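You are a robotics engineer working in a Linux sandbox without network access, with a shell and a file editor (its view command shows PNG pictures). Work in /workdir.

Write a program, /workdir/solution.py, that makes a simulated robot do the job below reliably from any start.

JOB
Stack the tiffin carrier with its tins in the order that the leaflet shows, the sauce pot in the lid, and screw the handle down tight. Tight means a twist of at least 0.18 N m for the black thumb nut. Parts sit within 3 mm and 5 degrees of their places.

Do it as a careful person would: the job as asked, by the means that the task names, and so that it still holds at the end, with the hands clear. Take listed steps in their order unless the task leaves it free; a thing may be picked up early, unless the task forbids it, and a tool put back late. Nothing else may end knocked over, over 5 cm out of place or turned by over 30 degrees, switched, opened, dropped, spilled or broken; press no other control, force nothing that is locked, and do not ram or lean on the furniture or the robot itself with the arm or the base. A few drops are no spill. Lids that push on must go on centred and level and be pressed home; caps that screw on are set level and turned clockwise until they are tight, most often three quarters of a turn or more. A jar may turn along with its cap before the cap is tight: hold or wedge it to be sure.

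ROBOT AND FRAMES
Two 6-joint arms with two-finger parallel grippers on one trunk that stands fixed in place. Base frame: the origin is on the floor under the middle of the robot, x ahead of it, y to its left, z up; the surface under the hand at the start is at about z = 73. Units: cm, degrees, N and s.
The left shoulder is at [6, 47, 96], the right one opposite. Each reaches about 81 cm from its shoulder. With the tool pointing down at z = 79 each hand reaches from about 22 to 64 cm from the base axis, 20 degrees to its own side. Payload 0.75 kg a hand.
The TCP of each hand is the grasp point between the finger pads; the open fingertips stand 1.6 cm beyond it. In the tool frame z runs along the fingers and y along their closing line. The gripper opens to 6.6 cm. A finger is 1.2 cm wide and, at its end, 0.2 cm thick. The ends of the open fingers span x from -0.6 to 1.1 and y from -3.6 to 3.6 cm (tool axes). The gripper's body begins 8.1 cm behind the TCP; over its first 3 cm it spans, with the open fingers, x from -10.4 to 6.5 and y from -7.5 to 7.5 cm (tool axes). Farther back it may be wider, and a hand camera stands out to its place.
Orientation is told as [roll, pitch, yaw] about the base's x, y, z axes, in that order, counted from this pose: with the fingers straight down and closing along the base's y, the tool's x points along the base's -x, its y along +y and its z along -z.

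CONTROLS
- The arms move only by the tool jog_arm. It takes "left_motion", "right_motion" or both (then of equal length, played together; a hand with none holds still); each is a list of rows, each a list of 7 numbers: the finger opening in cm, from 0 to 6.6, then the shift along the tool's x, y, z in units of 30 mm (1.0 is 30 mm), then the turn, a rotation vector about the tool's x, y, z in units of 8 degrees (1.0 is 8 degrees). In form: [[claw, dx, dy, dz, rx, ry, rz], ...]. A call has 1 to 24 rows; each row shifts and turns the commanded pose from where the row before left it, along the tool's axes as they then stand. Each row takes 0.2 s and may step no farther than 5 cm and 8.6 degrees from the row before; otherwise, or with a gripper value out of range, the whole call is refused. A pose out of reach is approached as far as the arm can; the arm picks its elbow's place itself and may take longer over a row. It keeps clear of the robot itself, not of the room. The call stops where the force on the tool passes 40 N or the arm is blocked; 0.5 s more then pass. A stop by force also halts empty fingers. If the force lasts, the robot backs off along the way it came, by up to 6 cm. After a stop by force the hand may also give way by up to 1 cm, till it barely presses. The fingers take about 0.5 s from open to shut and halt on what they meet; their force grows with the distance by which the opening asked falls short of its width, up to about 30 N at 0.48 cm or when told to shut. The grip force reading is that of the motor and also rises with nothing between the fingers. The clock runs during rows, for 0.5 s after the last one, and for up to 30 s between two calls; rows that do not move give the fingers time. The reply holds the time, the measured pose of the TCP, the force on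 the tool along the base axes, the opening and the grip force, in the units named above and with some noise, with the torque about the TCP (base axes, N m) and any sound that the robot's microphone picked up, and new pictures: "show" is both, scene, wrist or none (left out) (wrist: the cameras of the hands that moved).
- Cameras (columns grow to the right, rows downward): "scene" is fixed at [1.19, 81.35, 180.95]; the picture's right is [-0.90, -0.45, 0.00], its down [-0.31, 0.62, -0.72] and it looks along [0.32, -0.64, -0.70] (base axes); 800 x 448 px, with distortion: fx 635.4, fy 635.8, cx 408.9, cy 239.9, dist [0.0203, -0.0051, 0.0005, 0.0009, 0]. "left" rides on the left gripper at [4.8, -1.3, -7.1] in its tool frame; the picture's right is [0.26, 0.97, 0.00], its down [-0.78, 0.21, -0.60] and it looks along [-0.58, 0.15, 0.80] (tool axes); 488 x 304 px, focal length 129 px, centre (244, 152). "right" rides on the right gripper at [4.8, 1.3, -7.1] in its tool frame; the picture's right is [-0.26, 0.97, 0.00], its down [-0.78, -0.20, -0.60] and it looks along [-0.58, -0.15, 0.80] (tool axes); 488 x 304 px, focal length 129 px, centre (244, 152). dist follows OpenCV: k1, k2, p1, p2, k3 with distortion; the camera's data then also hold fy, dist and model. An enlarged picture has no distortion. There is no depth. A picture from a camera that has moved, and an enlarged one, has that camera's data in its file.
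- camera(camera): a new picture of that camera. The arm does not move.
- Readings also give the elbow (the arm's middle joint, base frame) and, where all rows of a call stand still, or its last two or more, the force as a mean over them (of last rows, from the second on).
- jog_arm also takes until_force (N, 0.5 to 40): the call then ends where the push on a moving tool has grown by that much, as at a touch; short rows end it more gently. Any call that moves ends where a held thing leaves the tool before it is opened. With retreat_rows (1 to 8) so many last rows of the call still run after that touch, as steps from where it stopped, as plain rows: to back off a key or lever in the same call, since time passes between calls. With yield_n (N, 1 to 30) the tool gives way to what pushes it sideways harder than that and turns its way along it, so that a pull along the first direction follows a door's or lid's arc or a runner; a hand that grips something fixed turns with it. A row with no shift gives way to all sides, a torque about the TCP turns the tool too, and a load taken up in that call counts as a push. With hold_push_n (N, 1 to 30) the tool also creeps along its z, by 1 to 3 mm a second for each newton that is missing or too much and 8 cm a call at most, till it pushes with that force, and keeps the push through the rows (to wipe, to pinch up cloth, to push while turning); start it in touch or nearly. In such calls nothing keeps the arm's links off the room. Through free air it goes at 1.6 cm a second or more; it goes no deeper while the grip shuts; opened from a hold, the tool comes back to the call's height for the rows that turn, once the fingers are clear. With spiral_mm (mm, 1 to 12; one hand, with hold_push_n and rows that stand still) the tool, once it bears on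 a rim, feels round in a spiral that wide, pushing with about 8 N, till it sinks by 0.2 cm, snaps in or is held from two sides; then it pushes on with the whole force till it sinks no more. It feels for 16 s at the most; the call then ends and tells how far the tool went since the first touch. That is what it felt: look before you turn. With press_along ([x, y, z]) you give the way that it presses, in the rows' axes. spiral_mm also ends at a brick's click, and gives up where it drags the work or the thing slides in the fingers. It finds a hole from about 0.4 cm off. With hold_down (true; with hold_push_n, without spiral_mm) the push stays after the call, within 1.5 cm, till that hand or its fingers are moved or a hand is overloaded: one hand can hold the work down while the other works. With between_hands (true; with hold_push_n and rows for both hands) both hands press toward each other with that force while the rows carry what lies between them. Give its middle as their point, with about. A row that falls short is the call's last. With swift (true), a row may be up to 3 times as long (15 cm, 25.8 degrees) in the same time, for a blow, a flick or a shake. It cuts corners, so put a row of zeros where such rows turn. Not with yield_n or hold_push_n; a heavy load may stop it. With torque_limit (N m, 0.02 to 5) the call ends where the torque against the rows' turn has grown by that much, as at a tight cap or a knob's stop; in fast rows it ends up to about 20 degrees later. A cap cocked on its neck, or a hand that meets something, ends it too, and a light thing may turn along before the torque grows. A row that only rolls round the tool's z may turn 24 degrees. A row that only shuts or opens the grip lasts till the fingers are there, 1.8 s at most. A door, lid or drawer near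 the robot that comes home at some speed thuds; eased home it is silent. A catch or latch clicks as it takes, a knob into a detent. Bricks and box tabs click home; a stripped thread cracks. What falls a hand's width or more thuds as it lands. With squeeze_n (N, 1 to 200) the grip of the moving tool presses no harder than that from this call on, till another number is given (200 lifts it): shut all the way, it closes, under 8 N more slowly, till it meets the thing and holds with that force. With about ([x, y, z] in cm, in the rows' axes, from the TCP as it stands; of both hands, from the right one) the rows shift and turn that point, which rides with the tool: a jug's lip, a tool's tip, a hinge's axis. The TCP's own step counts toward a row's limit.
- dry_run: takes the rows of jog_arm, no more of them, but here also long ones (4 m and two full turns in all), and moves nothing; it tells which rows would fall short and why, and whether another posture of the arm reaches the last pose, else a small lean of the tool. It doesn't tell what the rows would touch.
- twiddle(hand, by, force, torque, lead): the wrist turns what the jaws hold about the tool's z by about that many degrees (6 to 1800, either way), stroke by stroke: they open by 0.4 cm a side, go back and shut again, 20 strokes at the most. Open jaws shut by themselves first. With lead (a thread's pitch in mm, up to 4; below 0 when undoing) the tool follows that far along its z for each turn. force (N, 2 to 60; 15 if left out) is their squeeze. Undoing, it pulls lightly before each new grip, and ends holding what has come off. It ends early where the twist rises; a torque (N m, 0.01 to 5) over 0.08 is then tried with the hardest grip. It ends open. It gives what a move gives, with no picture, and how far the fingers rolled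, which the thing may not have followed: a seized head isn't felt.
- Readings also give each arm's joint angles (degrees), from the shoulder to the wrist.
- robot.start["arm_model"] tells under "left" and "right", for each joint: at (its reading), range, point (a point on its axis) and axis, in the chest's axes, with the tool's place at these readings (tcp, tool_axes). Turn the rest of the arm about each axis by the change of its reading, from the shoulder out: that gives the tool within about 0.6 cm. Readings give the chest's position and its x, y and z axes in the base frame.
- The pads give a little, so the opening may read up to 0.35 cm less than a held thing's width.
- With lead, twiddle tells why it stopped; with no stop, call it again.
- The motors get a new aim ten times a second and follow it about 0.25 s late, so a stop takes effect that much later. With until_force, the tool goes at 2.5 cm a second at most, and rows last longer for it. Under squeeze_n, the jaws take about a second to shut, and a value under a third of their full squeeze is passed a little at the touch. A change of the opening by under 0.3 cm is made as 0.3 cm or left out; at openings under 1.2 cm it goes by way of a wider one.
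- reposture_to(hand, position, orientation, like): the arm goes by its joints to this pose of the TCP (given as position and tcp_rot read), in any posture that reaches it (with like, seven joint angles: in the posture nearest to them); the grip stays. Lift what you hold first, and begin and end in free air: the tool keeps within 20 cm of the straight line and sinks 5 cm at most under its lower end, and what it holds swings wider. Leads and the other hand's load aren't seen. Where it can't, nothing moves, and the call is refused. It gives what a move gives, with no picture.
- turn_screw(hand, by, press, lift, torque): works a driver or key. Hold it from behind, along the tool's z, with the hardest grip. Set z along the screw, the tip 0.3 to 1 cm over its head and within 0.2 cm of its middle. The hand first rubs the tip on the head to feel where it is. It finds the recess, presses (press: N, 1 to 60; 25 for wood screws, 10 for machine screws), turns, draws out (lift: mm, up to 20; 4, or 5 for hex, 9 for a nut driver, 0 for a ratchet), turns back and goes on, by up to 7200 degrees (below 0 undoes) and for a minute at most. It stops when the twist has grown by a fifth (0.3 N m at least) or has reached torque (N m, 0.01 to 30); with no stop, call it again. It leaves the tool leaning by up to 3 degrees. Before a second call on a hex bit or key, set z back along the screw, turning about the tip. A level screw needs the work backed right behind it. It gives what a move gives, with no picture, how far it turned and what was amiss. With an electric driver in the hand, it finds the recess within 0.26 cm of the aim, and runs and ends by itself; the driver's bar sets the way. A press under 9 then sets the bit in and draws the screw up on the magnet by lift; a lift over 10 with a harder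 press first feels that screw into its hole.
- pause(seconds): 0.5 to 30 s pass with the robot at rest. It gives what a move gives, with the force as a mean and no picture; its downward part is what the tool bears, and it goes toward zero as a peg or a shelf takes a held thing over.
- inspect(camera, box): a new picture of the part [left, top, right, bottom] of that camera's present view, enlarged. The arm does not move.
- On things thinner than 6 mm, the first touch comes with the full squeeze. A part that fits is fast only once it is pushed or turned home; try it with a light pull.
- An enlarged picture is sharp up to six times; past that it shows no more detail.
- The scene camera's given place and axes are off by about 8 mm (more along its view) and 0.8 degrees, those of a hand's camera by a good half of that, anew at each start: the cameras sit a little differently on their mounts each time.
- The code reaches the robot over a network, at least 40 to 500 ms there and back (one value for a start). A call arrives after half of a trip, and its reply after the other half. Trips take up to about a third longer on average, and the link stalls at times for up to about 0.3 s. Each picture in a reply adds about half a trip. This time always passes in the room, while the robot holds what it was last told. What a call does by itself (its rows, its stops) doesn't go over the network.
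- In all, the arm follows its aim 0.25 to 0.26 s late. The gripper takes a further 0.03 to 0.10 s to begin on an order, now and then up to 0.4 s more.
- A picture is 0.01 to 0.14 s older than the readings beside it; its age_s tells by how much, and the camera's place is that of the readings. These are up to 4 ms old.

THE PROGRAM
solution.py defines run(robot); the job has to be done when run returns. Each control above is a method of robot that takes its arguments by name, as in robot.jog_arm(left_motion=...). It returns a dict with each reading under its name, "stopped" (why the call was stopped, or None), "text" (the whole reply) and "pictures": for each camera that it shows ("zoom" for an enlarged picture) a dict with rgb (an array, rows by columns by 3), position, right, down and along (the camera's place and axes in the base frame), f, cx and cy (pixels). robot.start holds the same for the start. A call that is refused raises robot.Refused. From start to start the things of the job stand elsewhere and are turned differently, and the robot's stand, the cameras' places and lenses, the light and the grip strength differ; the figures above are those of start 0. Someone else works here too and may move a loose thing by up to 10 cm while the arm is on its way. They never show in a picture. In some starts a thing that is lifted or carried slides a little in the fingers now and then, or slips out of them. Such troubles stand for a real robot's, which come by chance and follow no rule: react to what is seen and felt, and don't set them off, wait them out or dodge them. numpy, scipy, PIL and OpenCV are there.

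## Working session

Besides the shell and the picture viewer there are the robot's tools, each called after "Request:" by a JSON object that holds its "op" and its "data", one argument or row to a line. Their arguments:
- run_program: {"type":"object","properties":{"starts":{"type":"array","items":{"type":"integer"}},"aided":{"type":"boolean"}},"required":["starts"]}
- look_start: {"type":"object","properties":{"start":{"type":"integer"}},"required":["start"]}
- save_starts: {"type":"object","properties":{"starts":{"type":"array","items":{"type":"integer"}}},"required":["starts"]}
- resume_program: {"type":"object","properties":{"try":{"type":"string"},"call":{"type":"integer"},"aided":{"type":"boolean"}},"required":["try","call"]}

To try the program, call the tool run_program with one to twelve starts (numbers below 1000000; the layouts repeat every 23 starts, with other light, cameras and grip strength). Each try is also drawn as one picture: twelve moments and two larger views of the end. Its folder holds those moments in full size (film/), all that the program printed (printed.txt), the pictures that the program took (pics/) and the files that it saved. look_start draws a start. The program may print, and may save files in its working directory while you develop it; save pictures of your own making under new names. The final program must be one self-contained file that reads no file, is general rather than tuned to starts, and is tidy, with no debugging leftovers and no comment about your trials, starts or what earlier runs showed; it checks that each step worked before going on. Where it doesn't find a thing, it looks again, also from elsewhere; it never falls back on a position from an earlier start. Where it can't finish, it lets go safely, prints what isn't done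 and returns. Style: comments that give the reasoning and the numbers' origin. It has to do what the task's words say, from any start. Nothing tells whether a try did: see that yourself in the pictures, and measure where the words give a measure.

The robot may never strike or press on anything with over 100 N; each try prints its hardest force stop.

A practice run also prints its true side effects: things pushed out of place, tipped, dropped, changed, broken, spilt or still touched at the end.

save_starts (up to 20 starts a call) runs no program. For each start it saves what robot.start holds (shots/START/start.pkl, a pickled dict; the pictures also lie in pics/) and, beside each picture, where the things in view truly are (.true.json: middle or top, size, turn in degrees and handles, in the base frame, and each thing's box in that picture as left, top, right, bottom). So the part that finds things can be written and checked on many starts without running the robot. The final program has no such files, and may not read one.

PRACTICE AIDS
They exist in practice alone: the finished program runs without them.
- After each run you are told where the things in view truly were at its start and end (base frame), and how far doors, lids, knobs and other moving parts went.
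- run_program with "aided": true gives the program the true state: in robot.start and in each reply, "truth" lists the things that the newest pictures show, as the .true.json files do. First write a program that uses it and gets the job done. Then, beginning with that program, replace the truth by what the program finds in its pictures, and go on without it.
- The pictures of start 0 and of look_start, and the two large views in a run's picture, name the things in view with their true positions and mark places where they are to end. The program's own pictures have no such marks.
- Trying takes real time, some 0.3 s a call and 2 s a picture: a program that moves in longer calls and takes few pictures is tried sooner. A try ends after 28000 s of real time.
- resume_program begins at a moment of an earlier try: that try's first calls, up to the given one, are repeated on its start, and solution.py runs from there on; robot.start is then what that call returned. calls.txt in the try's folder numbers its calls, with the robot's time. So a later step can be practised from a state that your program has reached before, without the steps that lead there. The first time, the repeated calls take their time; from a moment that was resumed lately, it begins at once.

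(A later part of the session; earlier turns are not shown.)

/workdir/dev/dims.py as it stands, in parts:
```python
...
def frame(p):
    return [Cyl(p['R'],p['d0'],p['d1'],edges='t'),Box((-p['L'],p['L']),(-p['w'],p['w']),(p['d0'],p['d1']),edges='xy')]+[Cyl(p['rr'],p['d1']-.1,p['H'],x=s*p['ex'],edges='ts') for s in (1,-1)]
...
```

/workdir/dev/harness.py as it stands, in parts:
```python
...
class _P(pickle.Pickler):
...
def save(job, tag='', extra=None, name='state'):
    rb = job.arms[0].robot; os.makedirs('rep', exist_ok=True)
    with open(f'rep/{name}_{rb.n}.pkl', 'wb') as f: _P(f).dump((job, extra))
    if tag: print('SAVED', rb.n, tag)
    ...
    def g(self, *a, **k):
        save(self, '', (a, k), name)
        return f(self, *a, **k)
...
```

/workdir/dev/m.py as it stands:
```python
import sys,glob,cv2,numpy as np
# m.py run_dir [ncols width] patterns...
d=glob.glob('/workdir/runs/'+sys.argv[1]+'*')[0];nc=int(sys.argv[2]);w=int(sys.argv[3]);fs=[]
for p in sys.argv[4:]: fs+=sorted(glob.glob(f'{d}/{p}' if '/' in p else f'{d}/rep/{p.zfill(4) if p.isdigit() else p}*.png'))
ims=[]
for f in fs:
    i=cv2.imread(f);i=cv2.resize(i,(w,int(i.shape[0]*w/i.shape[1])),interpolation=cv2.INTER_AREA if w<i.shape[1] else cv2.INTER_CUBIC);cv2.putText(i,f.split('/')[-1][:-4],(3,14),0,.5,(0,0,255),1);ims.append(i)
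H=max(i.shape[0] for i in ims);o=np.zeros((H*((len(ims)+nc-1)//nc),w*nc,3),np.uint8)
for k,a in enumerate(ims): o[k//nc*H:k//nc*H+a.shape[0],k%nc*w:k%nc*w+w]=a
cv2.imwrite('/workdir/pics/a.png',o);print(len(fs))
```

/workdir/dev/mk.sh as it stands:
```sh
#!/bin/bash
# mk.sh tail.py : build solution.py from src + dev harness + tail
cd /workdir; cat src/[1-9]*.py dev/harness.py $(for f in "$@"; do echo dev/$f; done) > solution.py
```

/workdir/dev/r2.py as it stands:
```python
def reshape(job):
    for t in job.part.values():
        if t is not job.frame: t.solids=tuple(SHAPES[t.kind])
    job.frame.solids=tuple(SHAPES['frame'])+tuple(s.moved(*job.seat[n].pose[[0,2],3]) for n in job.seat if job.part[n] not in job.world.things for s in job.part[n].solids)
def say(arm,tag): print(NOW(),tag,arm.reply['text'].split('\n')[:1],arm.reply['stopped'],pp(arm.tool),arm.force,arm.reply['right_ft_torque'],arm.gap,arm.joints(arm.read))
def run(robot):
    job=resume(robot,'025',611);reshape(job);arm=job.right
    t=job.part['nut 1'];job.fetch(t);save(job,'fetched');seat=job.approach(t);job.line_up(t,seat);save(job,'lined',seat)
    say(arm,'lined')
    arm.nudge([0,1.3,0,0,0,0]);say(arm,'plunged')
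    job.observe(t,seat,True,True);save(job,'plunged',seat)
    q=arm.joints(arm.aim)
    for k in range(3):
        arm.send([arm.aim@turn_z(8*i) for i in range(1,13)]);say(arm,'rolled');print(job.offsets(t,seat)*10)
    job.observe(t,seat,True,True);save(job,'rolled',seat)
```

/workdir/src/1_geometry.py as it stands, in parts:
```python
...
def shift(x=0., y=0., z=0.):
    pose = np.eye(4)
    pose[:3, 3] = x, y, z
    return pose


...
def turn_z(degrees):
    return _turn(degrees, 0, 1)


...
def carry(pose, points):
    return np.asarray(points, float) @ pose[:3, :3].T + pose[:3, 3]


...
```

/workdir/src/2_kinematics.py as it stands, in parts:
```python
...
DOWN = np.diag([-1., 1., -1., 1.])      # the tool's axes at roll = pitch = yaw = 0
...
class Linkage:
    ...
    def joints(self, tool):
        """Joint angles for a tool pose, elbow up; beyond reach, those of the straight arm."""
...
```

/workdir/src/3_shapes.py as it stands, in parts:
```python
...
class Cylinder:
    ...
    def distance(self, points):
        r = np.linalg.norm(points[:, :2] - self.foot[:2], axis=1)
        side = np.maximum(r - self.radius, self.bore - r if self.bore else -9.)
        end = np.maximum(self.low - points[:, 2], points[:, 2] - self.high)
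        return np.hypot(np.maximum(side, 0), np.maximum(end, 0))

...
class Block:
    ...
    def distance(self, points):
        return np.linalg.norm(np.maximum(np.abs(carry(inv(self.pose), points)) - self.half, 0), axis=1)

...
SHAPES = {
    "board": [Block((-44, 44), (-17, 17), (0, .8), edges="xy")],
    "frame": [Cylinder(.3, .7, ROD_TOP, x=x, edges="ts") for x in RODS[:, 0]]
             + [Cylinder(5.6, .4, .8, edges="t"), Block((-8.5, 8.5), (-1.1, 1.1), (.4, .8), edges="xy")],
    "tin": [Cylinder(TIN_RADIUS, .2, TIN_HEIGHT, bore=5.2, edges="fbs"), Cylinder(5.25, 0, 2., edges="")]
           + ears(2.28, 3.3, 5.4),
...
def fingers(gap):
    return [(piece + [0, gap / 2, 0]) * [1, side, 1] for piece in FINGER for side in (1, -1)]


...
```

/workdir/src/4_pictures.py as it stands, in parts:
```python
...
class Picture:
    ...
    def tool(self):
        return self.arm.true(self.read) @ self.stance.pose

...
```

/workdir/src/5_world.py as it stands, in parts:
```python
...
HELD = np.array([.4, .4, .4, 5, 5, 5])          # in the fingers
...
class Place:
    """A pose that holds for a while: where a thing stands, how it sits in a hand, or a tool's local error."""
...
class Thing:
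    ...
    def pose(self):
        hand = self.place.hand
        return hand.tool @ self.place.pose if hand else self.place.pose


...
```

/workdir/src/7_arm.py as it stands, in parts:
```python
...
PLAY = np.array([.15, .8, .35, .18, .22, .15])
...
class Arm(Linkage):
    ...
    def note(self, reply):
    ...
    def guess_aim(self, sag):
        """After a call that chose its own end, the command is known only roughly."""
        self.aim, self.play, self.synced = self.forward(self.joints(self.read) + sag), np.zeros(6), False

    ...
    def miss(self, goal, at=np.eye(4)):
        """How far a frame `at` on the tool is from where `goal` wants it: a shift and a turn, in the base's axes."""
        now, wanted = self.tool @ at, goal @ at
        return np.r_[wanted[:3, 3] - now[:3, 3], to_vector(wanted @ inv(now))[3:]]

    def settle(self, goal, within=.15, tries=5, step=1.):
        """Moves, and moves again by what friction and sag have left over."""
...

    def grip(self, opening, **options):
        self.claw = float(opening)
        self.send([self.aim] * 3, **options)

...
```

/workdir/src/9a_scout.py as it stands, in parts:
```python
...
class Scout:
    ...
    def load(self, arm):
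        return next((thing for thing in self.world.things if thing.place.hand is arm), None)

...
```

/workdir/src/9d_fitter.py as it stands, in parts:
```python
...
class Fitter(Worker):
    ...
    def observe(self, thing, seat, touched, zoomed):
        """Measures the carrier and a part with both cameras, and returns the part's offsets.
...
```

```bash
cd /workdir && python dev/m.py 026 3 650 634 636 640 642 647 649; cat runs/026_start5/moves.txt | tail -4 | cut -c1-900
```

```text
6
638 jog_arm time: 822.9 | left_position: [45.34, 4.97, 97.32] | left_tcp_rot: [17.0, -46.6, -118.3] | left_ft_force: [-0.7, 0.3, 0.1] | left_ft_torque: [0.0, 0.01, -0.03] | left_finger_gap: 6.56 | left_grip_force: 0.0 | left_joint angles: [33.5, 30.1, 0.0, 76.4, 51.4, 58.3, -99.9] | left_elbow: [22.8, 35.8, 119.0] | right_position: [39.81, -6.83, 94.39] | right_tcp_rot: [-1.2, -0.4, -170.3] | right_ft_force: [-3.5, -4.7, 4.9] | right_ft_torque: [-0.06, -0.02, 0.01] | right_finger_gap: 2.43 | right_grip_force: 31.8 | right_joint angles: [49.5, 35.9, 0.0, 58.8, 1.1, 84.8, -140.4] | right_elbow: [20.61, -29.99, 116.79] | right joints allow a turn about the tool's z of: [310.0, -30.0] | chest position: [-0.02, 0.0, 96.0] | chest axes: [[1.0, 0.0, 0.0001], [0.0, 1.0, 0.0], [-0.0001, 0.0, 1.0]]
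643 jog_arm time: 828.4 | left_position: [45.34, 4.97, 97.32] | left_tcp_rot: [17.0, -46.6, -118.3] | left_ft_force: [-0.9, 0.4, 0.6] | left_ft_torque: [-0.01, 0.01, 0.01] | left_finger_gap: 6.56 | left_grip_force: 0.0 | left_joint angles: [33.5, 30.1, 0.0, 76.4, 51.4, 58.3, -99.9] | left_elbow: [22.8, 35.8, 119.0] | right_position: [39.7, -6.54, 93.75] | right_tcp_rot: [1.0, -1.0, 93.9] | right_ft_force: [1.1, 1.6, 1.0] | right_ft_torque: [-0.12, 0.0, 0.0] | right_finger_gap: 2.43 | right_grip_force: 31.4 | right_joint angles: [49.7, 36.9, 0.0, 58.3, 1.3, 84.9, -44.4] | right_elbow: [20.69, -29.61, 116.39] | right joints allow a turn about the tool's z of: [220.0, -130.0] | chest position: [-0.01, 0.01, 96.0] | chest axes: [[1.0, 0.0, 0.0], [0.0, 1.0, -0.0001], [0.0, 0.0001, 1.0]]
644 jog_arm time: 831.5 | left_position: [45.34, 4.97, 97.32] | left_tcp_rot: [17.0, -46.6, -118.3] | left_ft_force: [0.0, 0.3, 0.1] | left_ft_torque: [0.0, 0.03, -0.01] | left_finger_gap: 6.56 | left_grip_force: 0.1 | left_joint angles: [33.5, 30.1, 0.0, 76.4, 51.4, 58.3, -99.9] | left_elbow: [22.8, 35.8, 119.0] | right_position: [39.83, -6.7, 93.66] | right_tcp_rot: [0.8, 1.1, -1.9] | right_ft_force: [0.8, 0.3, 0.9] | right_ft_torque: [-0.03, -0.08, -0.01] | right_finger_gap: 2.43 | right_grip_force: 31.8 | right_joint angles: [49.5, 36.9, 0.0, 58.4, 1.4, 84.8, 51.3] | right_elbow: [20.81, -29.71, 116.4] | right joints allow a turn about the tool's z of: [120.0, -220.0] | chest position: [-0.01, 0.0, 96.0] | chest axes: [[1.0, 0.0, 0.0], [0.0, 1.0, 0.0], [0.0, 0.0, 1.0]]
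645 jog_arm time: 834.5 | left_position: [45.34, 4.97, 97.32] | left_tcp_rot: [17.0, -46.6, -118.3] | left_ft_force: [-0.2, -0.7, 0.0] | left_ft_torque: [-0.03, 0.0, -0.01] | left_finger_gap: 6.56 | left_grip_force: 0.1 | left_joint angles: [33.5, 30.1, 0.0, 76.4, 51.4, 58.3, -99.9] | left_elbow: [22.8, 35.8, 119.0] | right_position: [39.79, -6.79, 93.5] | right_tcp_rot: [-1.3, 0.3, -98.2] | right_ft_force: [0.2, 1.2, 1.9] | right_ft_torque: [-0.04, -0.06, 0.02] | right_finger_gap: 2.43 | right_grip_force: 32.0 | right_joint angles: [49.5, 36.9, 0.0, 58.7, 1.3, 84.8, 147.5] | right_elbow: [20.81, -29.71, 116.4] | right joints allow a turn about the tool's z of: [20.0, -320.0] | chest position: [-0.01, 0.0, 96.0] | chest axes: [[1.0, 0.0, 0.0], [0.0, 1.0, 0.0], [0.0, 0.0, 1.0]]
```

View /workdir/pics/a.png

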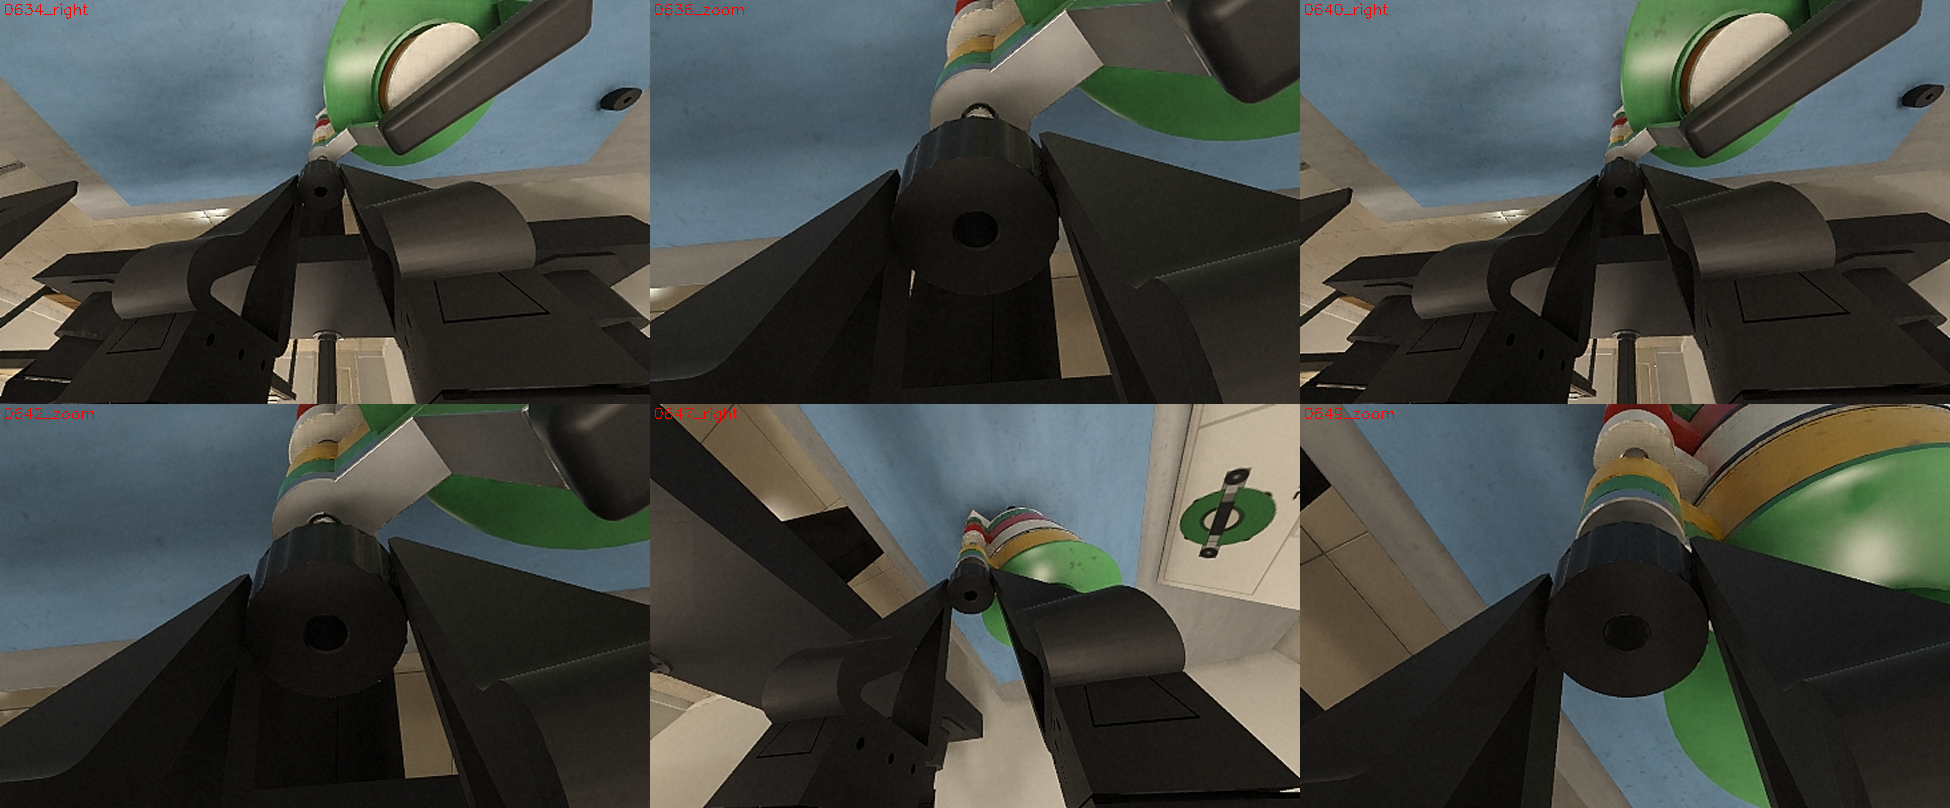

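```bash
cd /workdir && python dev/m.py 026 2 976 631 635 641 648
```

```text
4
```

View /workdir/pics/a.png

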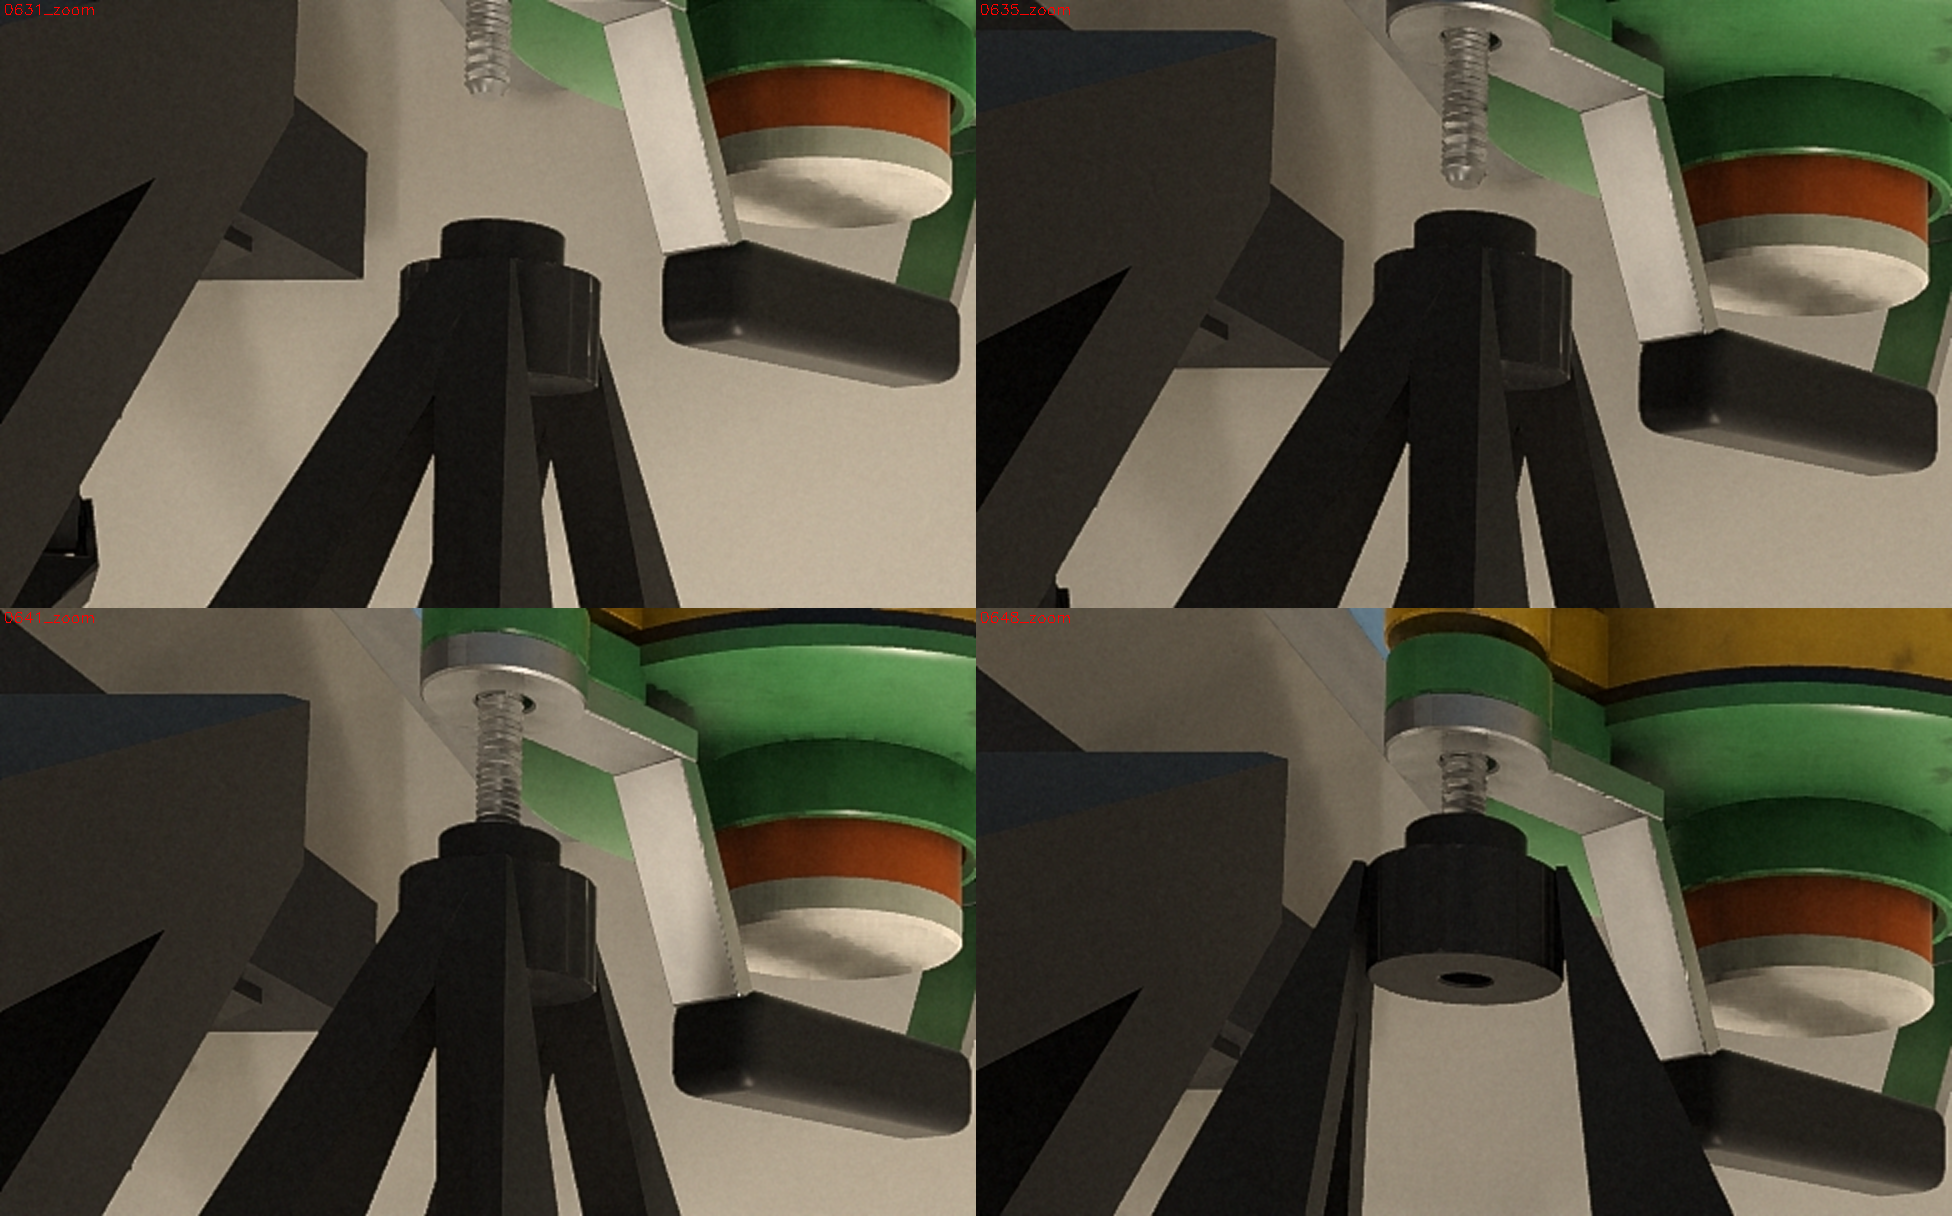

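```bash
cd /workdir && cat > dev/r3.py <<'E'
def run(robot):
    job,seat=load(robot,'/workdir/runs/026_start5/rep/state_649.pkl',extra=True);arm=job.right;t=job.part['nut 1']
    t.place=Place(t.pose,HELD)
    for k in range(4):
        sag=arm.sag();z0=arm.tool[2,3]
        arm.note(arm.robot.twiddle(hand='right',by=720,force=15,torque=.25,lead=1.));arm.guess_aim(sag)
        print(arm.reply['text'].split('left_position')[0],[l for l in arm.reply['text'].split('\n') if not l.startswith(('left','right_','chest','time'))],{k:v for k,v in arm.reply.items() if not k.startswith(('left','right','chest','text','pictures','truth'))})
        say(arm,'twiddled');arm.claw=arm.gap
        t.place=Place(shift(z=arm.tool[2,3]-z0)@t.pose,HELD)
        print(job.observe(t,seat,True,True)*10);save(job,'tw',seat)
E
python - <<'E'
s=open('/workdir/dev/r2.py').read();open('/workdir/dev/util.py','w').write(s[:s.index('def run')]);open('/workdir/dev/r2.py','w').write(s[s.index('def run'):])
E
dev/mk.sh util.py r3.py
```

```text
(no output)
```

Request:
{"op": "resume_program", "data": {
  "try": "026_start5",
  "call": 649,
  "aided": true
}}

```text
start 5: the program ran to its end; ended at 1075 s after 20 calls; force stops 0; side effects: none; picture: runs/027_start5/film.png
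truly, at the start (base frame, cm): green enamel tin middle [38.0, -26.8, 75.6], turned -90.0 degrees; red enamel tin middle [53.5, 14.2, 75.6], turned -90.0 degrees; white enamel tin middle [53.5, -26.8, 75.6], turned -90.0 degrees; yellow enamel tin middle [32.9, 17.9, 75.6], turned 98.0 degrees; carrier lid middle [51.8, 36.0, 74.6], turned -157.0 degrees; orange sauce pot middle [37.8, 34.1, 75.1], turned -163.0 degrees; carrier handle middle [51.4, -48.8, 76.4], turned -21.0 degrees; black thumb nut middle [37.8, -45.9, 74.8], turned 65.0 degrees; black thumb nut middle [32.9, -45.1, 74.8], turned -177.0 degrees; carrier frame middle [47.5, -6.3, 83.0], turned -90.0 degrees; blue prep board middle [44.5, -6.3, 73.4], turned -90.0 degrees; tiffin leaflet middle [74.8, -8.6, 86.3], turned -91.0 degrees
truly, at the end (base frame, cm): green enamel tin middle [43.6, -12.6, 76.4], turned -55.0 degrees; red enamel tin middle [43.6, -12.6, 80.0], turned -55.0 degrees; white enamel tin middle [43.6, -12.6, 83.6], turned 125.0 degrees; yellow enamel tin middle [43.7, -12.6, 87.2], turned 125.0 degrees; carrier lid middle [43.7, -12.6, 89.8], turned 125.0 degrees; orange sauce pot middle [43.7, -12.6, 90.7], turned 17.0 degrees; carrier handle middle [43.7, -12.6, 92.4], turned 125.0 degrees; black thumb nut middle [37.8, -45.9, 74.8], turned 65.0 degrees; black thumb nut middle [39.4, -6.6, 91.7], turned 120.0 degrees; carrier frame middle [43.6, -12.6, 83.0], turned -55.0 degrees; blue prep board middle [44.5, -6.3, 73.4], turned -90.0 degrees; tiffin leaflet middle [74.8, -8.6, 86.3], turned -91.0 degrees
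time: 872.9
 ['fingers rolled: 56.0', 'strokes: 4', 'stopped: the arm has no room for the strokes'] {'stopped': 'the arm has no room for the strokes', 'time': 872.9, 'fingers rolled': 56.0, 'strokes': 4}
[650] twiddled ['time: 872.9'] the arm has no room for the strokes [39.99 -7.   93.83] h73.0 t178.4 [ 2.3  2.1 -0.3] [-0.05, 0.1, 0.09] 2.53 [ 49.55  37.18  57.56   1.41  86.03 154.55]
[653] whole [0.96 0.9 ] [ 44.09 -13.17  73.79] h123.5 t0.2 [ -0.11  -0.61 -14.07]
[654] zooms [0.51 0.77 0.9  0.81] [ 44.08 -13.18  73.77] h123.9 t0.1 [  0.67  -0.09 -14.39] 0.49
[[ 0.67 -0.09  5.51]]
SAVED 654 tw
time: 958.4
 ['fingers rolled: 295.0', 'strokes: 6'] {'stopped': None, 'time': 958.4, 'fingers rolled': 295.0, 'strokes': 6}
[655] twiddled ['time: 958.4'] None [39.92 -6.94 93.05] h73.5 t178.0 [2.7 1.9 0.2] [-0.01, 0.05, 0.03] 6.59 [ 49.36  37.34  58.93   2.21  84.47 153.73]
[658] whole [0.41 0.82] [ 43.89 -13.12  73.79] h122.3 t0.5 [  4.26   2.22 -23.33]
[659] zooms [0.52 0.32 0.74] [ 43.85 -13.16  73.74] h123.1 t0.4 [  0.08  -1.08 -18.35] 2.32
[[ 0.08 -1.08  1.55]]
SAVED 659 tw
time: 1040.7
 ['fingers rolled: 242.0', 'strokes: 5'] {'stopped': None, 'time': 1040.7, 'fingers rolled': 242.0, 'strokes': 5}
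[660] twiddled ['time: 1040.7'] None [39.95 -6.69 93.86] h66.1 t177.7 [2.5 2.9 2.2] [-0.07, 0.03, 0.04] 6.56 [ 49.56  37.69  56.24   2.1   87.07 161.84]
[663] whole [0.89 0.79] [ 43.87 -13.1   73.79] h122.9 t0.1 [  0.05  -0.55 -15.37]
[664] zooms [0.45 0.68 0.94 0.82] [ 43.88 -13.02  73.82] h123.0 t0.2 [  0.88   0.51 -16.59] 0.22
[[0.88 0.51 3.31]]
SAVED 664 tw
time: 1073.6
 ['fingers rolled: 131.0', 'strokes: 2', 'stopped: the grip shut on nothing'] {'stopped': 'the grip shut on nothing', 'time': 1073.6, 'fingers rolled': 131.0, 'strokes': 2}
[665] twiddled ['time: 1073.6'] the grip shut on nothing [40.08 -6.86 94.31] h105.8 t178.1 [-3.2 -2.9 -0.8] [0.08, -0.14, 0.0] 0.0 [ 49.38  37.62  55.74   2.1   87.59 121.36]
[668] whole [0.74 1.  ] [ 43.87 -13.04  73.78] h124.3 t0.5 [  1.66   0.18 -15.21]
[669] zooms [0.63 0.78 0.92 0.95] [ 43.97 -13.02  73.8 ] h125.1 t0.3 [  1.13   0.53 -15.46] 0.2
[[1.13 0.53 4.44]]
SAVED 669 tw
```

```bash
cd /workdir && python - <<'E'
p='src/7_arm.py';s=open(p).read()
s=s.replace('''    def grip(self, opening, **options):''','''    def roll(self, to, step=23., **options):
        """Turns the last joint alone to an angle; a row that only rolls may turn 24 degrees. True if it got there."""
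        turn, sag = to - self.joints(self.aim)[5], self.sag()
        count = min(int(abs(turn) / step) + 1, 24)
        rows = [[self.claw, 0, 0, 0, 0, 0, turn / count / 8]] * count
        self.note(self.robot.jog_arm(**{self.name + "_motion": rows}, **options))
        if self.reply["stopped"]:
            self.guess_aim(sag)
        else:
            self.aim, self.play[5] = self.aim @ turn_z(turn), np.sign(turn) * PLAY[5]
        return not self.reply["stopped"]

    def grip(self, opening, **options):''')
open(p,'w').write(s)
E
cat > dev/r3.py <<'E'
def run(robot):
    job,seat=load(robot,'/workdir/runs/026_start5/rep/state_649.pkl',extra=True);arm=job.right;t=job.part['nut 1'];g=job.grasp[arm]
    t.place=Place(t.pose,HELD)
    for k in range(10):
        arm.grip(3.6);arm.roll(-150);say(arm,'back')
        if k==0: t.place=Place(shift(z=-.3)@t.pose,HELD)
        off=job.observe(t,seat,False,True)
        P=job.frame.pose@seat.pose@shift(z=off[0,2])
        goal=max((P@turn_z(a)@g.pose for a in range(0,360,2)),key=lambda x:np.trace(x[:3,:3].T@arm.tool[:3,:3]))
        arm.settle(goal,.1,3,.5);print('miss',arm.miss(goal));save(job,'stroke',seat)
        arm.grip(0);say(arm,'shut')
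        ok=arm.roll(150,13,torque_limit=.25);say(arm,'rolled')
        t.place=Place(shift(z=-.08)@t.pose,HELD)
        if not ok:
            print(arm.reply['text']);arm.note(arm.robot.pause(seconds=1));say(arm,'pause');break
    arm.grip(3.6);say(arm,'open');print(job.observe(t,seat,False,True))
E
dev/mk.sh util.py r3.py
```

```text
(no output)
```

Request:
{"op": "resume_program", "data": {
  "try": "026_start5",
  "call": 649,
  "aided": true
}}

```text
start 5: the program crashed; ended at 960 s after 79 calls; force stops 0; side effects: tiffin handle is still touched; tiffin pot is still touched; tiffin nut1 is still touched; picture: runs/028_start5/film.png
truly, at the start (base frame, cm): green enamel tin middle [38.0, -26.8, 75.6], turned -90.0 degrees; red enamel tin middle [53.5, 14.2, 75.6], turned -90.0 degrees; white enamel tin middle [53.5, -26.8, 75.6], turned -90.0 degrees; yellow enamel tin middle [32.9, 17.9, 75.6], turned 98.0 degrees; carrier lid middle [51.8, 36.0, 74.6], turned -157.0 degrees; orange sauce pot middle [37.8, 34.1, 75.1], turned -163.0 degrees; carrier handle middle [51.4, -48.8, 76.4], turned -21.0 degrees; black thumb nut middle [37.8, -45.9, 74.8], turned 65.0 degrees; black thumb nut middle [32.9, -45.1, 74.8], turned -177.0 degrees; carrier frame middle [47.5, -6.3, 83.0], turned -90.0 degrees; blue prep board middle [44.5, -6.3, 73.4], turned -90.0 degrees; tiffin leaflet middle [74.8, -8.6, 86.3], turned -91.0 degrees
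truly, at the end (base frame, cm): green enamel tin middle [45.4, -11.1, 76.7], turned -39.0 degrees; red enamel tin middle [45.3, -10.8, 80.3], turned -40.0 degrees; white enamel tin middle [45.2, -10.6, 83.9], turned 140.0 degrees; yellow enamel tin middle [45.1, -10.4, 87.5], turned 140.0 degrees; carrier lid middle [45.0, -10.2, 90.1], turned 140.0 degrees; orange sauce pot middle [45.1, -10.1, 91.0], turned 31.0 degrees; carrier handle middle [45.0, -10.0, 92.7], turned 140.0 degrees; black thumb nut middle [37.8, -45.9, 74.8], turned 65.0 degrees; black thumb nut middle [39.2, -5.5, 91.2], turned -116.0 degrees; carrier frame middle [45.2, -10.7, 83.4], turned -40.0 degrees; blue prep board middle [44.5, -6.3, 73.4], turned -90.0 degrees; tiffin leaflet middle [74.8, -8.6, 86.3], turned -91.0 degrees
13.    73.8 ] h121.4 t0.1 [  2.99  -3.39 -14.37] 22.23
miss [-0.04 -0.04  0.    0.04  0.46  0.01]
SAVED 700 stroke
[701] shut ['time: 914.9'] None [39.9  -6.56 93.15] h16.4 t179.6 [4.8 5.4 1. ] [-0.13, 0.0, 0.02] 2.42 [  50.12   36.12   60.26    1.03   82.41 -148.71]
[702] rolled ['time: 920.1'] None [39.77 -6.63 93.34] h78.3 t179.1 [-2.1 -1.7 -1.1] [0.2, -0.02, 0.05] 2.42 [ 50.29  35.99  60.43   0.93  82.38 149.77]
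[704] back ['time: 925.0'] None [40.   -6.86 93.47] h17.0 t179.1 [ 0.8 -0.5 -1.2] [-0.04, 0.01, 0.05] 3.62 [  49.89   35.9    60.35    1.04   82.56 -149.34]
[707] whole [0.71 0.64] [ 43.74 -13.02  73.8 ] h121.5 t0.1 [  5.39  -4.21 -15.69]
[708] zooms [0.49 0.49 0.3  0.48] [ 43.67 -13.01  73.79] h122.0 t0.1 [  3.95  -3.28 -15.3 ] 22.7
miss [-0.09 -0.06 -0.11 -0.23  0.15  0.06]
SAVED 711 stroke
[712] shut ['time: 931.7'] None [39.77 -6.53 93.2 ] h16.9 t179.5 [ 4.5  4.9 -0.1] [0.0, 0.16, 0.04] 2.42 [  49.79   36.09   60.22    2.16   82.4  -148.97]
[713] rolled ['time: 937.1'] None [39.68 -6.49 93.41] h78.1 t178.1 [ 1.1  2.5 -1. ] [0.03, -0.25, 0.04] 2.42 [ 50.01  35.72  60.73   2.18  82.03 149.51]
[715] back ['time: 942.0'] None [39.96 -6.8  93.6 ] h16.7 t178.3 [-2.  -2.8 -2.2] [0.2, -0.09, -0.02] 3.62 [  49.58   35.65   60.49    2.11   82.5  -149.47]
[718] whole [0.77 0.66] [ 43.66 -12.87  73.8 ] h122.0 t0.1 [  6.63  -3.05 -18.36]
[719] zooms [0.5  0.43 0.41 0.47] [ 43.64 -12.88  73.79] h122.4 t0.1 [  4.21  -4.89 -17.12] 21.67
miss [ 0.25 -0.1   0.1  -0.01  0.15 -0.07]
SAVED 722 stroke
[723] shut ['time: 948.9'] None [39.51 -6.41 92.77] h17.3 t179.8 [-3.8 -2.   0. ] [-0.44, -0.01, 0.03] 2.43 [  49.91   35.76   61.64    2.62   81.29 -149.45]
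[724] rolled ['time: 954.3'] None [39.79 -6.4  92.86] h78.1 t178.0 [-6.  -2.2  0.6] [0.16, -0.45, 0.0] 2.42 [ 49.93  36.26  60.82   2.41  81.42 149.37]
[726] back ['time: 959.7'] None [41.69 -8.32 92.85] h12.7 t178.9 [-0.7 -6.4  3.2] [-0.05, -0.15, -0.24] 3.57 [  47.28   36.24   60.84    1.67   81.98 -147.74]
Traceback (most recent call last):
  File "solution.py", line 1765, in run
    off=job.observe(t,seat,False,True)
  File "solution.py", line 1749, in g
    return f(self, *a, **k)
  File "solution.py", line 1627, in observe
    raise Lost(frame)
<run_path>.Lost: the frame is not where it was
```

```bash
cd /workdir && head -42 runs/028_start5/printed.txt | cut -c1-200; ls runs/028_start5/rep/*zoom.png | head -20 | xargs -n1 basename | tr '\n' ' '; python dev/m.py 028 4 488 654 655 664 665 675 676 696 697
```

```text
[651] back ['time: 841.0'] None [40.1  -7.06 93.52] h16.4 t179.1 [-0.8 -0.8  0.4] [0.05, 0.03, -0.06] 3.63 [  49.48   36.85   58.67    1.21   84.93 -149.12]
[654] whole [0.69 0.76] [ 44.17 -13.14  73.8 ] h123.2 t0.0 [  0.86  -0.69 -13.69]
[655] zooms [0.51 0.72 0.85 0.84] [ 44.1  -13.24  73.79] h123.5 t0.0 [  0.86  -0.54 -14.42] 0.58
miss [ 0.03 -0.09  0.03 -0.17 -0.15 -0.37]
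SAVED 658 stroke
[659] shut ['time: 848.1'] None [40.03 -6.99 93.12] h16.9 t179.7 [ 1.   1.3 -0.1] [0.11, -0.09, -0.02] 2.45 [  49.67   36.42   60.36    1.18   82.64 -149.17]
[660] rolled ['time: 853.5'] None [40.06 -6.93 93.  ] h77.4 t179.4 [1.6 2.6 0. ] [0.06, -0.15, 0.04] 2.43 [ 49.66  36.27  60.7    1.13  82.29 150.  ]
[662] back ['time: 858.3'] None [40.04 -6.97 93.15] h16.6 t179.4 [-0.3 -1.7 -2.4] [0.19, -0.06, -0.04] 3.63 [  49.64   36.18   60.57    1.12   82.58 -149.19]
[665] whole [0.85 0.85] [ 44.04 -13.16  73.8 ] h122.7 t0.0 [  0.76  -0.54 -14.03]
[666] zooms [0.52 0.73 0.84 0.75] [ 44.02 -13.19  73.8 ] h122.9 t0.0 [  0.98  -0.32 -15.16] 0.49
miss [-0.05 -0.08  0.02  0.17  0.13 -0.28]
SAVED 668 stroke
[669] shut ['time: 863.9'] None [40.1  -6.92 93.04] h18.2 t179.8 [ 4.4  5.5 -0.2] [0.05, 0.1, 0.01] 2.42 [  49.88   36.69   59.9     0.65   82.93 -150.4 ]
[670] rolled ['time: 869.4'] None [40.03 -6.96 93.03] h78.1 t179.9 [ 2.1  1.2 -1.7] [0.07, 0.13, 0.07] 2.42 [ 49.88  36.53  60.13   0.57  82.98 149.61]
[672] back ['time: 874.3'] None [40.01 -6.82 93.17] h17.3 t179.6 [ 1.9  2.  -1.6] [0.06, -0.04, 0.01] 3.62 [  50.     36.46   59.97    0.54   82.9  -149.46]
[675] whole [0.87 0.83] [ 43.93 -13.05  73.8 ] h122.4 t0.1 [  0.73   0.56 -15.34]
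[676] zooms [0.48 0.69 0.81 0.74] [ 43.94 -13.04  73.79] h122.3 t0.1 [  1.24   0.76 -16.09] 0.66
miss [-0.   -0.18 -0.16 -0.38  0.34 -0.15]
SAVED 679 stroke
[680] shut ['time: 881.0'] None [40.07 -6.72 93.12] h17.4 t179.6 [ 0.6 -0.5 -2.6] [0.23, -0.12, -0.01] 2.42 [  50.08   36.59   59.98    0.58   82.63 -149.59]
[681] rolled ['time: 886.5'] None [39.9  -6.76 93.01] h78.2 t179.7 [4.  3.  0.1] [-0.32, 0.1, 0.04] 2.42 [ 50.15  36.56  60.12   0.58  82.73 149.78]
[683] back ['time: 891.4'] None [39.73 -6.54 93.17] h17.4 t179.4 [ 0.5  2.1 -2.1] [0.05, -0.03, 0.0] 3.62 [  50.38   36.39   60.11    0.74   82.6  -149.21]
[686] whole [0.72 0.57] [ 43.85 -13.16  73.8 ] h121.4 t0.0 [  1.24  -2.23 -13.96]
[687] zooms [0.59 0.46 0.36] [ 43.84 -13.11  73.8 ] h121.4 t0.1 [  0.61  -3.16 -13.89] 18.23
miss [-0.05 -0.1  -0.07 -0.14  0.19 -0.16]
SAVED 690 stroke
[691] shut ['time: 898.2'] None [40.09 -6.67 93.17] h18.3 t179.6 [6.5 8.  2.5] [-0.46, 0.05, 0.0] 2.42 [  49.46   36.45   59.39    1.98   82.96 -151.16]
[692] rolled ['time: 903.7'] None [39.93 -6.64 93.59] h77.4 t178.2 [ 3.5  5.3 -0.2] [-0.18, -0.08, 0.05] 2.42 [ 49.63  36.09  59.81   2.2   82.7  149.85]
[694] back ['time: 909.1'] None [40.11 -6.78 93.61] h16.4 t178.1 [5.  5.6 1.4] [-0.13, 0.08, 0.0] 3.62 [  49.38   36.1    59.76    2.2    82.72 -149.38]
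[697] whole [0.56 0.61] [ 43.78 -13.    73.8 ] h121.5 t0.0 [  2.73  -3.77 -14.97]
[698] zooms [0.57 0.42 0.48] [ 43.76 -13.    73.8 ] h121.4 t0.1 [  2.99  -3.39 -14.37] 22.23
miss [-0.04 -0.04  0.    0.04  0.46  0.01]
SAVED 700 stroke
[701] shut ['time: 914.9'] None [39.9  -6.56 93.15] h16.4 t179.6 [4.8 5.4 1. ] [-0.13, 0.0, 0.02] 2.42 [  50.12   36.12   60.26    1.03   82.41 -148.71]
[702] rolled ['time: 920.1'] None [39.77 -6.63 93.34] h78.3 t179.1 [-2.1 -1.7 -1.1] [0.2, -0.02, 0.05] 2.42 [ 50.29  35.99  60.43   0.93  82.38 149.77]
[704] back ['time: 925.0'] None [40.   -6.86 93.47] h17.0 t179.1 [ 0.8 -0.5 -1.2] [-0.04, 0.01, 0.05] 3.62 [  49.89   35.9    60.35    1.04   82.56 -149.34]
[707] whole [0.71 0.64] [ 43.74 -13.02  73.8 ] h121.5 t0.1 [  5.39  -4.21 -15.69]
[708] zooms [0.49 0.49 0.3  0.48] [ 43.67 -13.01  73.79] h122.0 t0.1 [  3.95  -3.28 -15.3 ] 22.7
miss [-0.09 -0.06 -0.11 -0.23  0.15  0.06]
SAVED 711 stroke
[712] shut ['time: 931.7'] None [39.77 -6.53 93.2 ] h16.9 t179.5 [ 4.5  4.9 -0.1] [0.0, 0.16, 0.04] 2.42 [  49.79   36.09   60.22    2.16   82.4  -148.97]
[713] rolled ['time: 937.1'] None [39.68 -6.49 93.41] h78.1 t178.1 [ 1.1  2.5 -1. ] [0.03, -0.25, 0.04] 2.42 [ 50.01  35.72  60.73   2.18  82.03 149.51]
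0654_zoom.png 0655_zoom.png 0665_zoom.png 0666_zoom.png 0675_zoom.png 0676_zoom.png 0686_zoom.png 0687_zoom.png 0697_zoom.png 0698_zoom.png 0707_zoom.png 0708_zoom.png 0718_zoom.png 0719_zoom.png 8
```

View /workdir/pics/a.png

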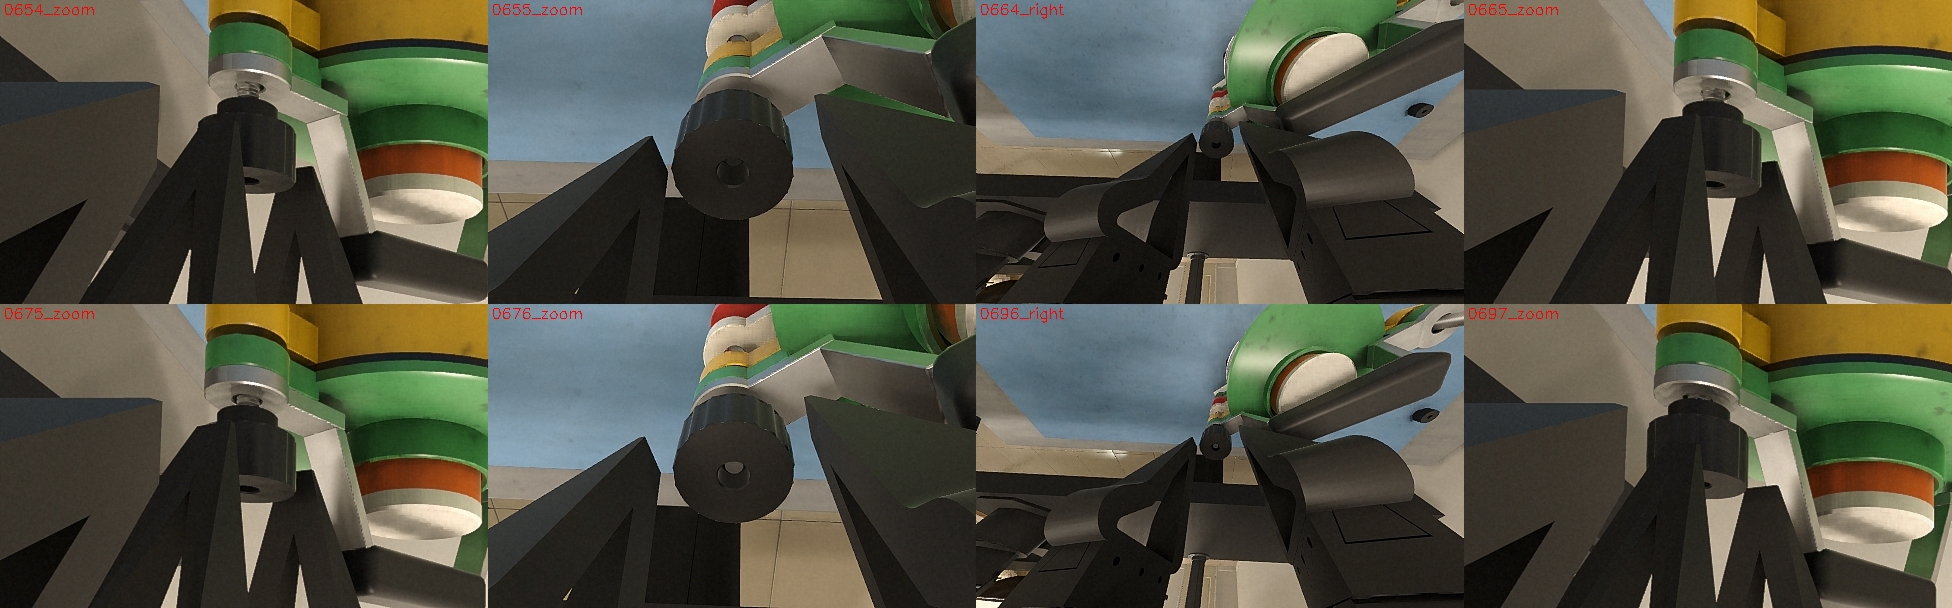

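```bash
cd /workdir && cat > dev/t12.py <<'E'
from off import *
S=tuple(SHAPES['handle'])
for gap in (2.45,3.2,3.6,4.):
  for tip in (1.05,1.4,1.7,2.7,3.2):
    r=[]
    for a in range(0,360,5):
        T=shift(7.4,0,tip+1.6)@turn_z(a)@DOWN
        pts=np.vstack([carry(T,f[i]+(f[j]-f[i])*np.linspace(0,1,40)[:,None]) for f in fingers(gap) for i in range(len(f)) for j in range(i)])
        r.append(min(s.distance(pts).min() for s in S[:3]))
    print(gap,tip,round(min(r),2),end=' | ')
  print()
E
cd dev; python t12.py; cd ..; python dev/m.py 028 2 976 718 719 0727 0728 | tail -1; python - <<'E'
import cv2,glob
print(glob.glob('/workdir/runs/028_start5/rep/072*png'))
E
```

```text
2.45 1.05 0.64 | 2.45 1.4 0.92 | 2.45 1.7 1.13 | 2.45 2.7 1.43 | 2.45 3.2 1.58 | 
3.2 1.05 0.47 | 3.2 1.4 0.73 | 3.2 1.7 0.82 | 3.2 2.7 1.13 | 3.2 3.2 1.28 | 
3.6 1.05 0.45 | 3.6 1.4 0.56 | 3.6 1.7 0.66 | 3.6 2.7 0.97 | 3.6 3.2 1.12 | 
4.0 1.05 0.29 | 4.0 1.4 0.39 | 4.0 1.7 0.49 | 4.0 2.7 0.8 | 4.0 3.2 0.95 | 
4
['/workdir/runs/028_start5/rep/0727_left.png', '/workdir/runs/028_start5/rep/0728_right.png']
```

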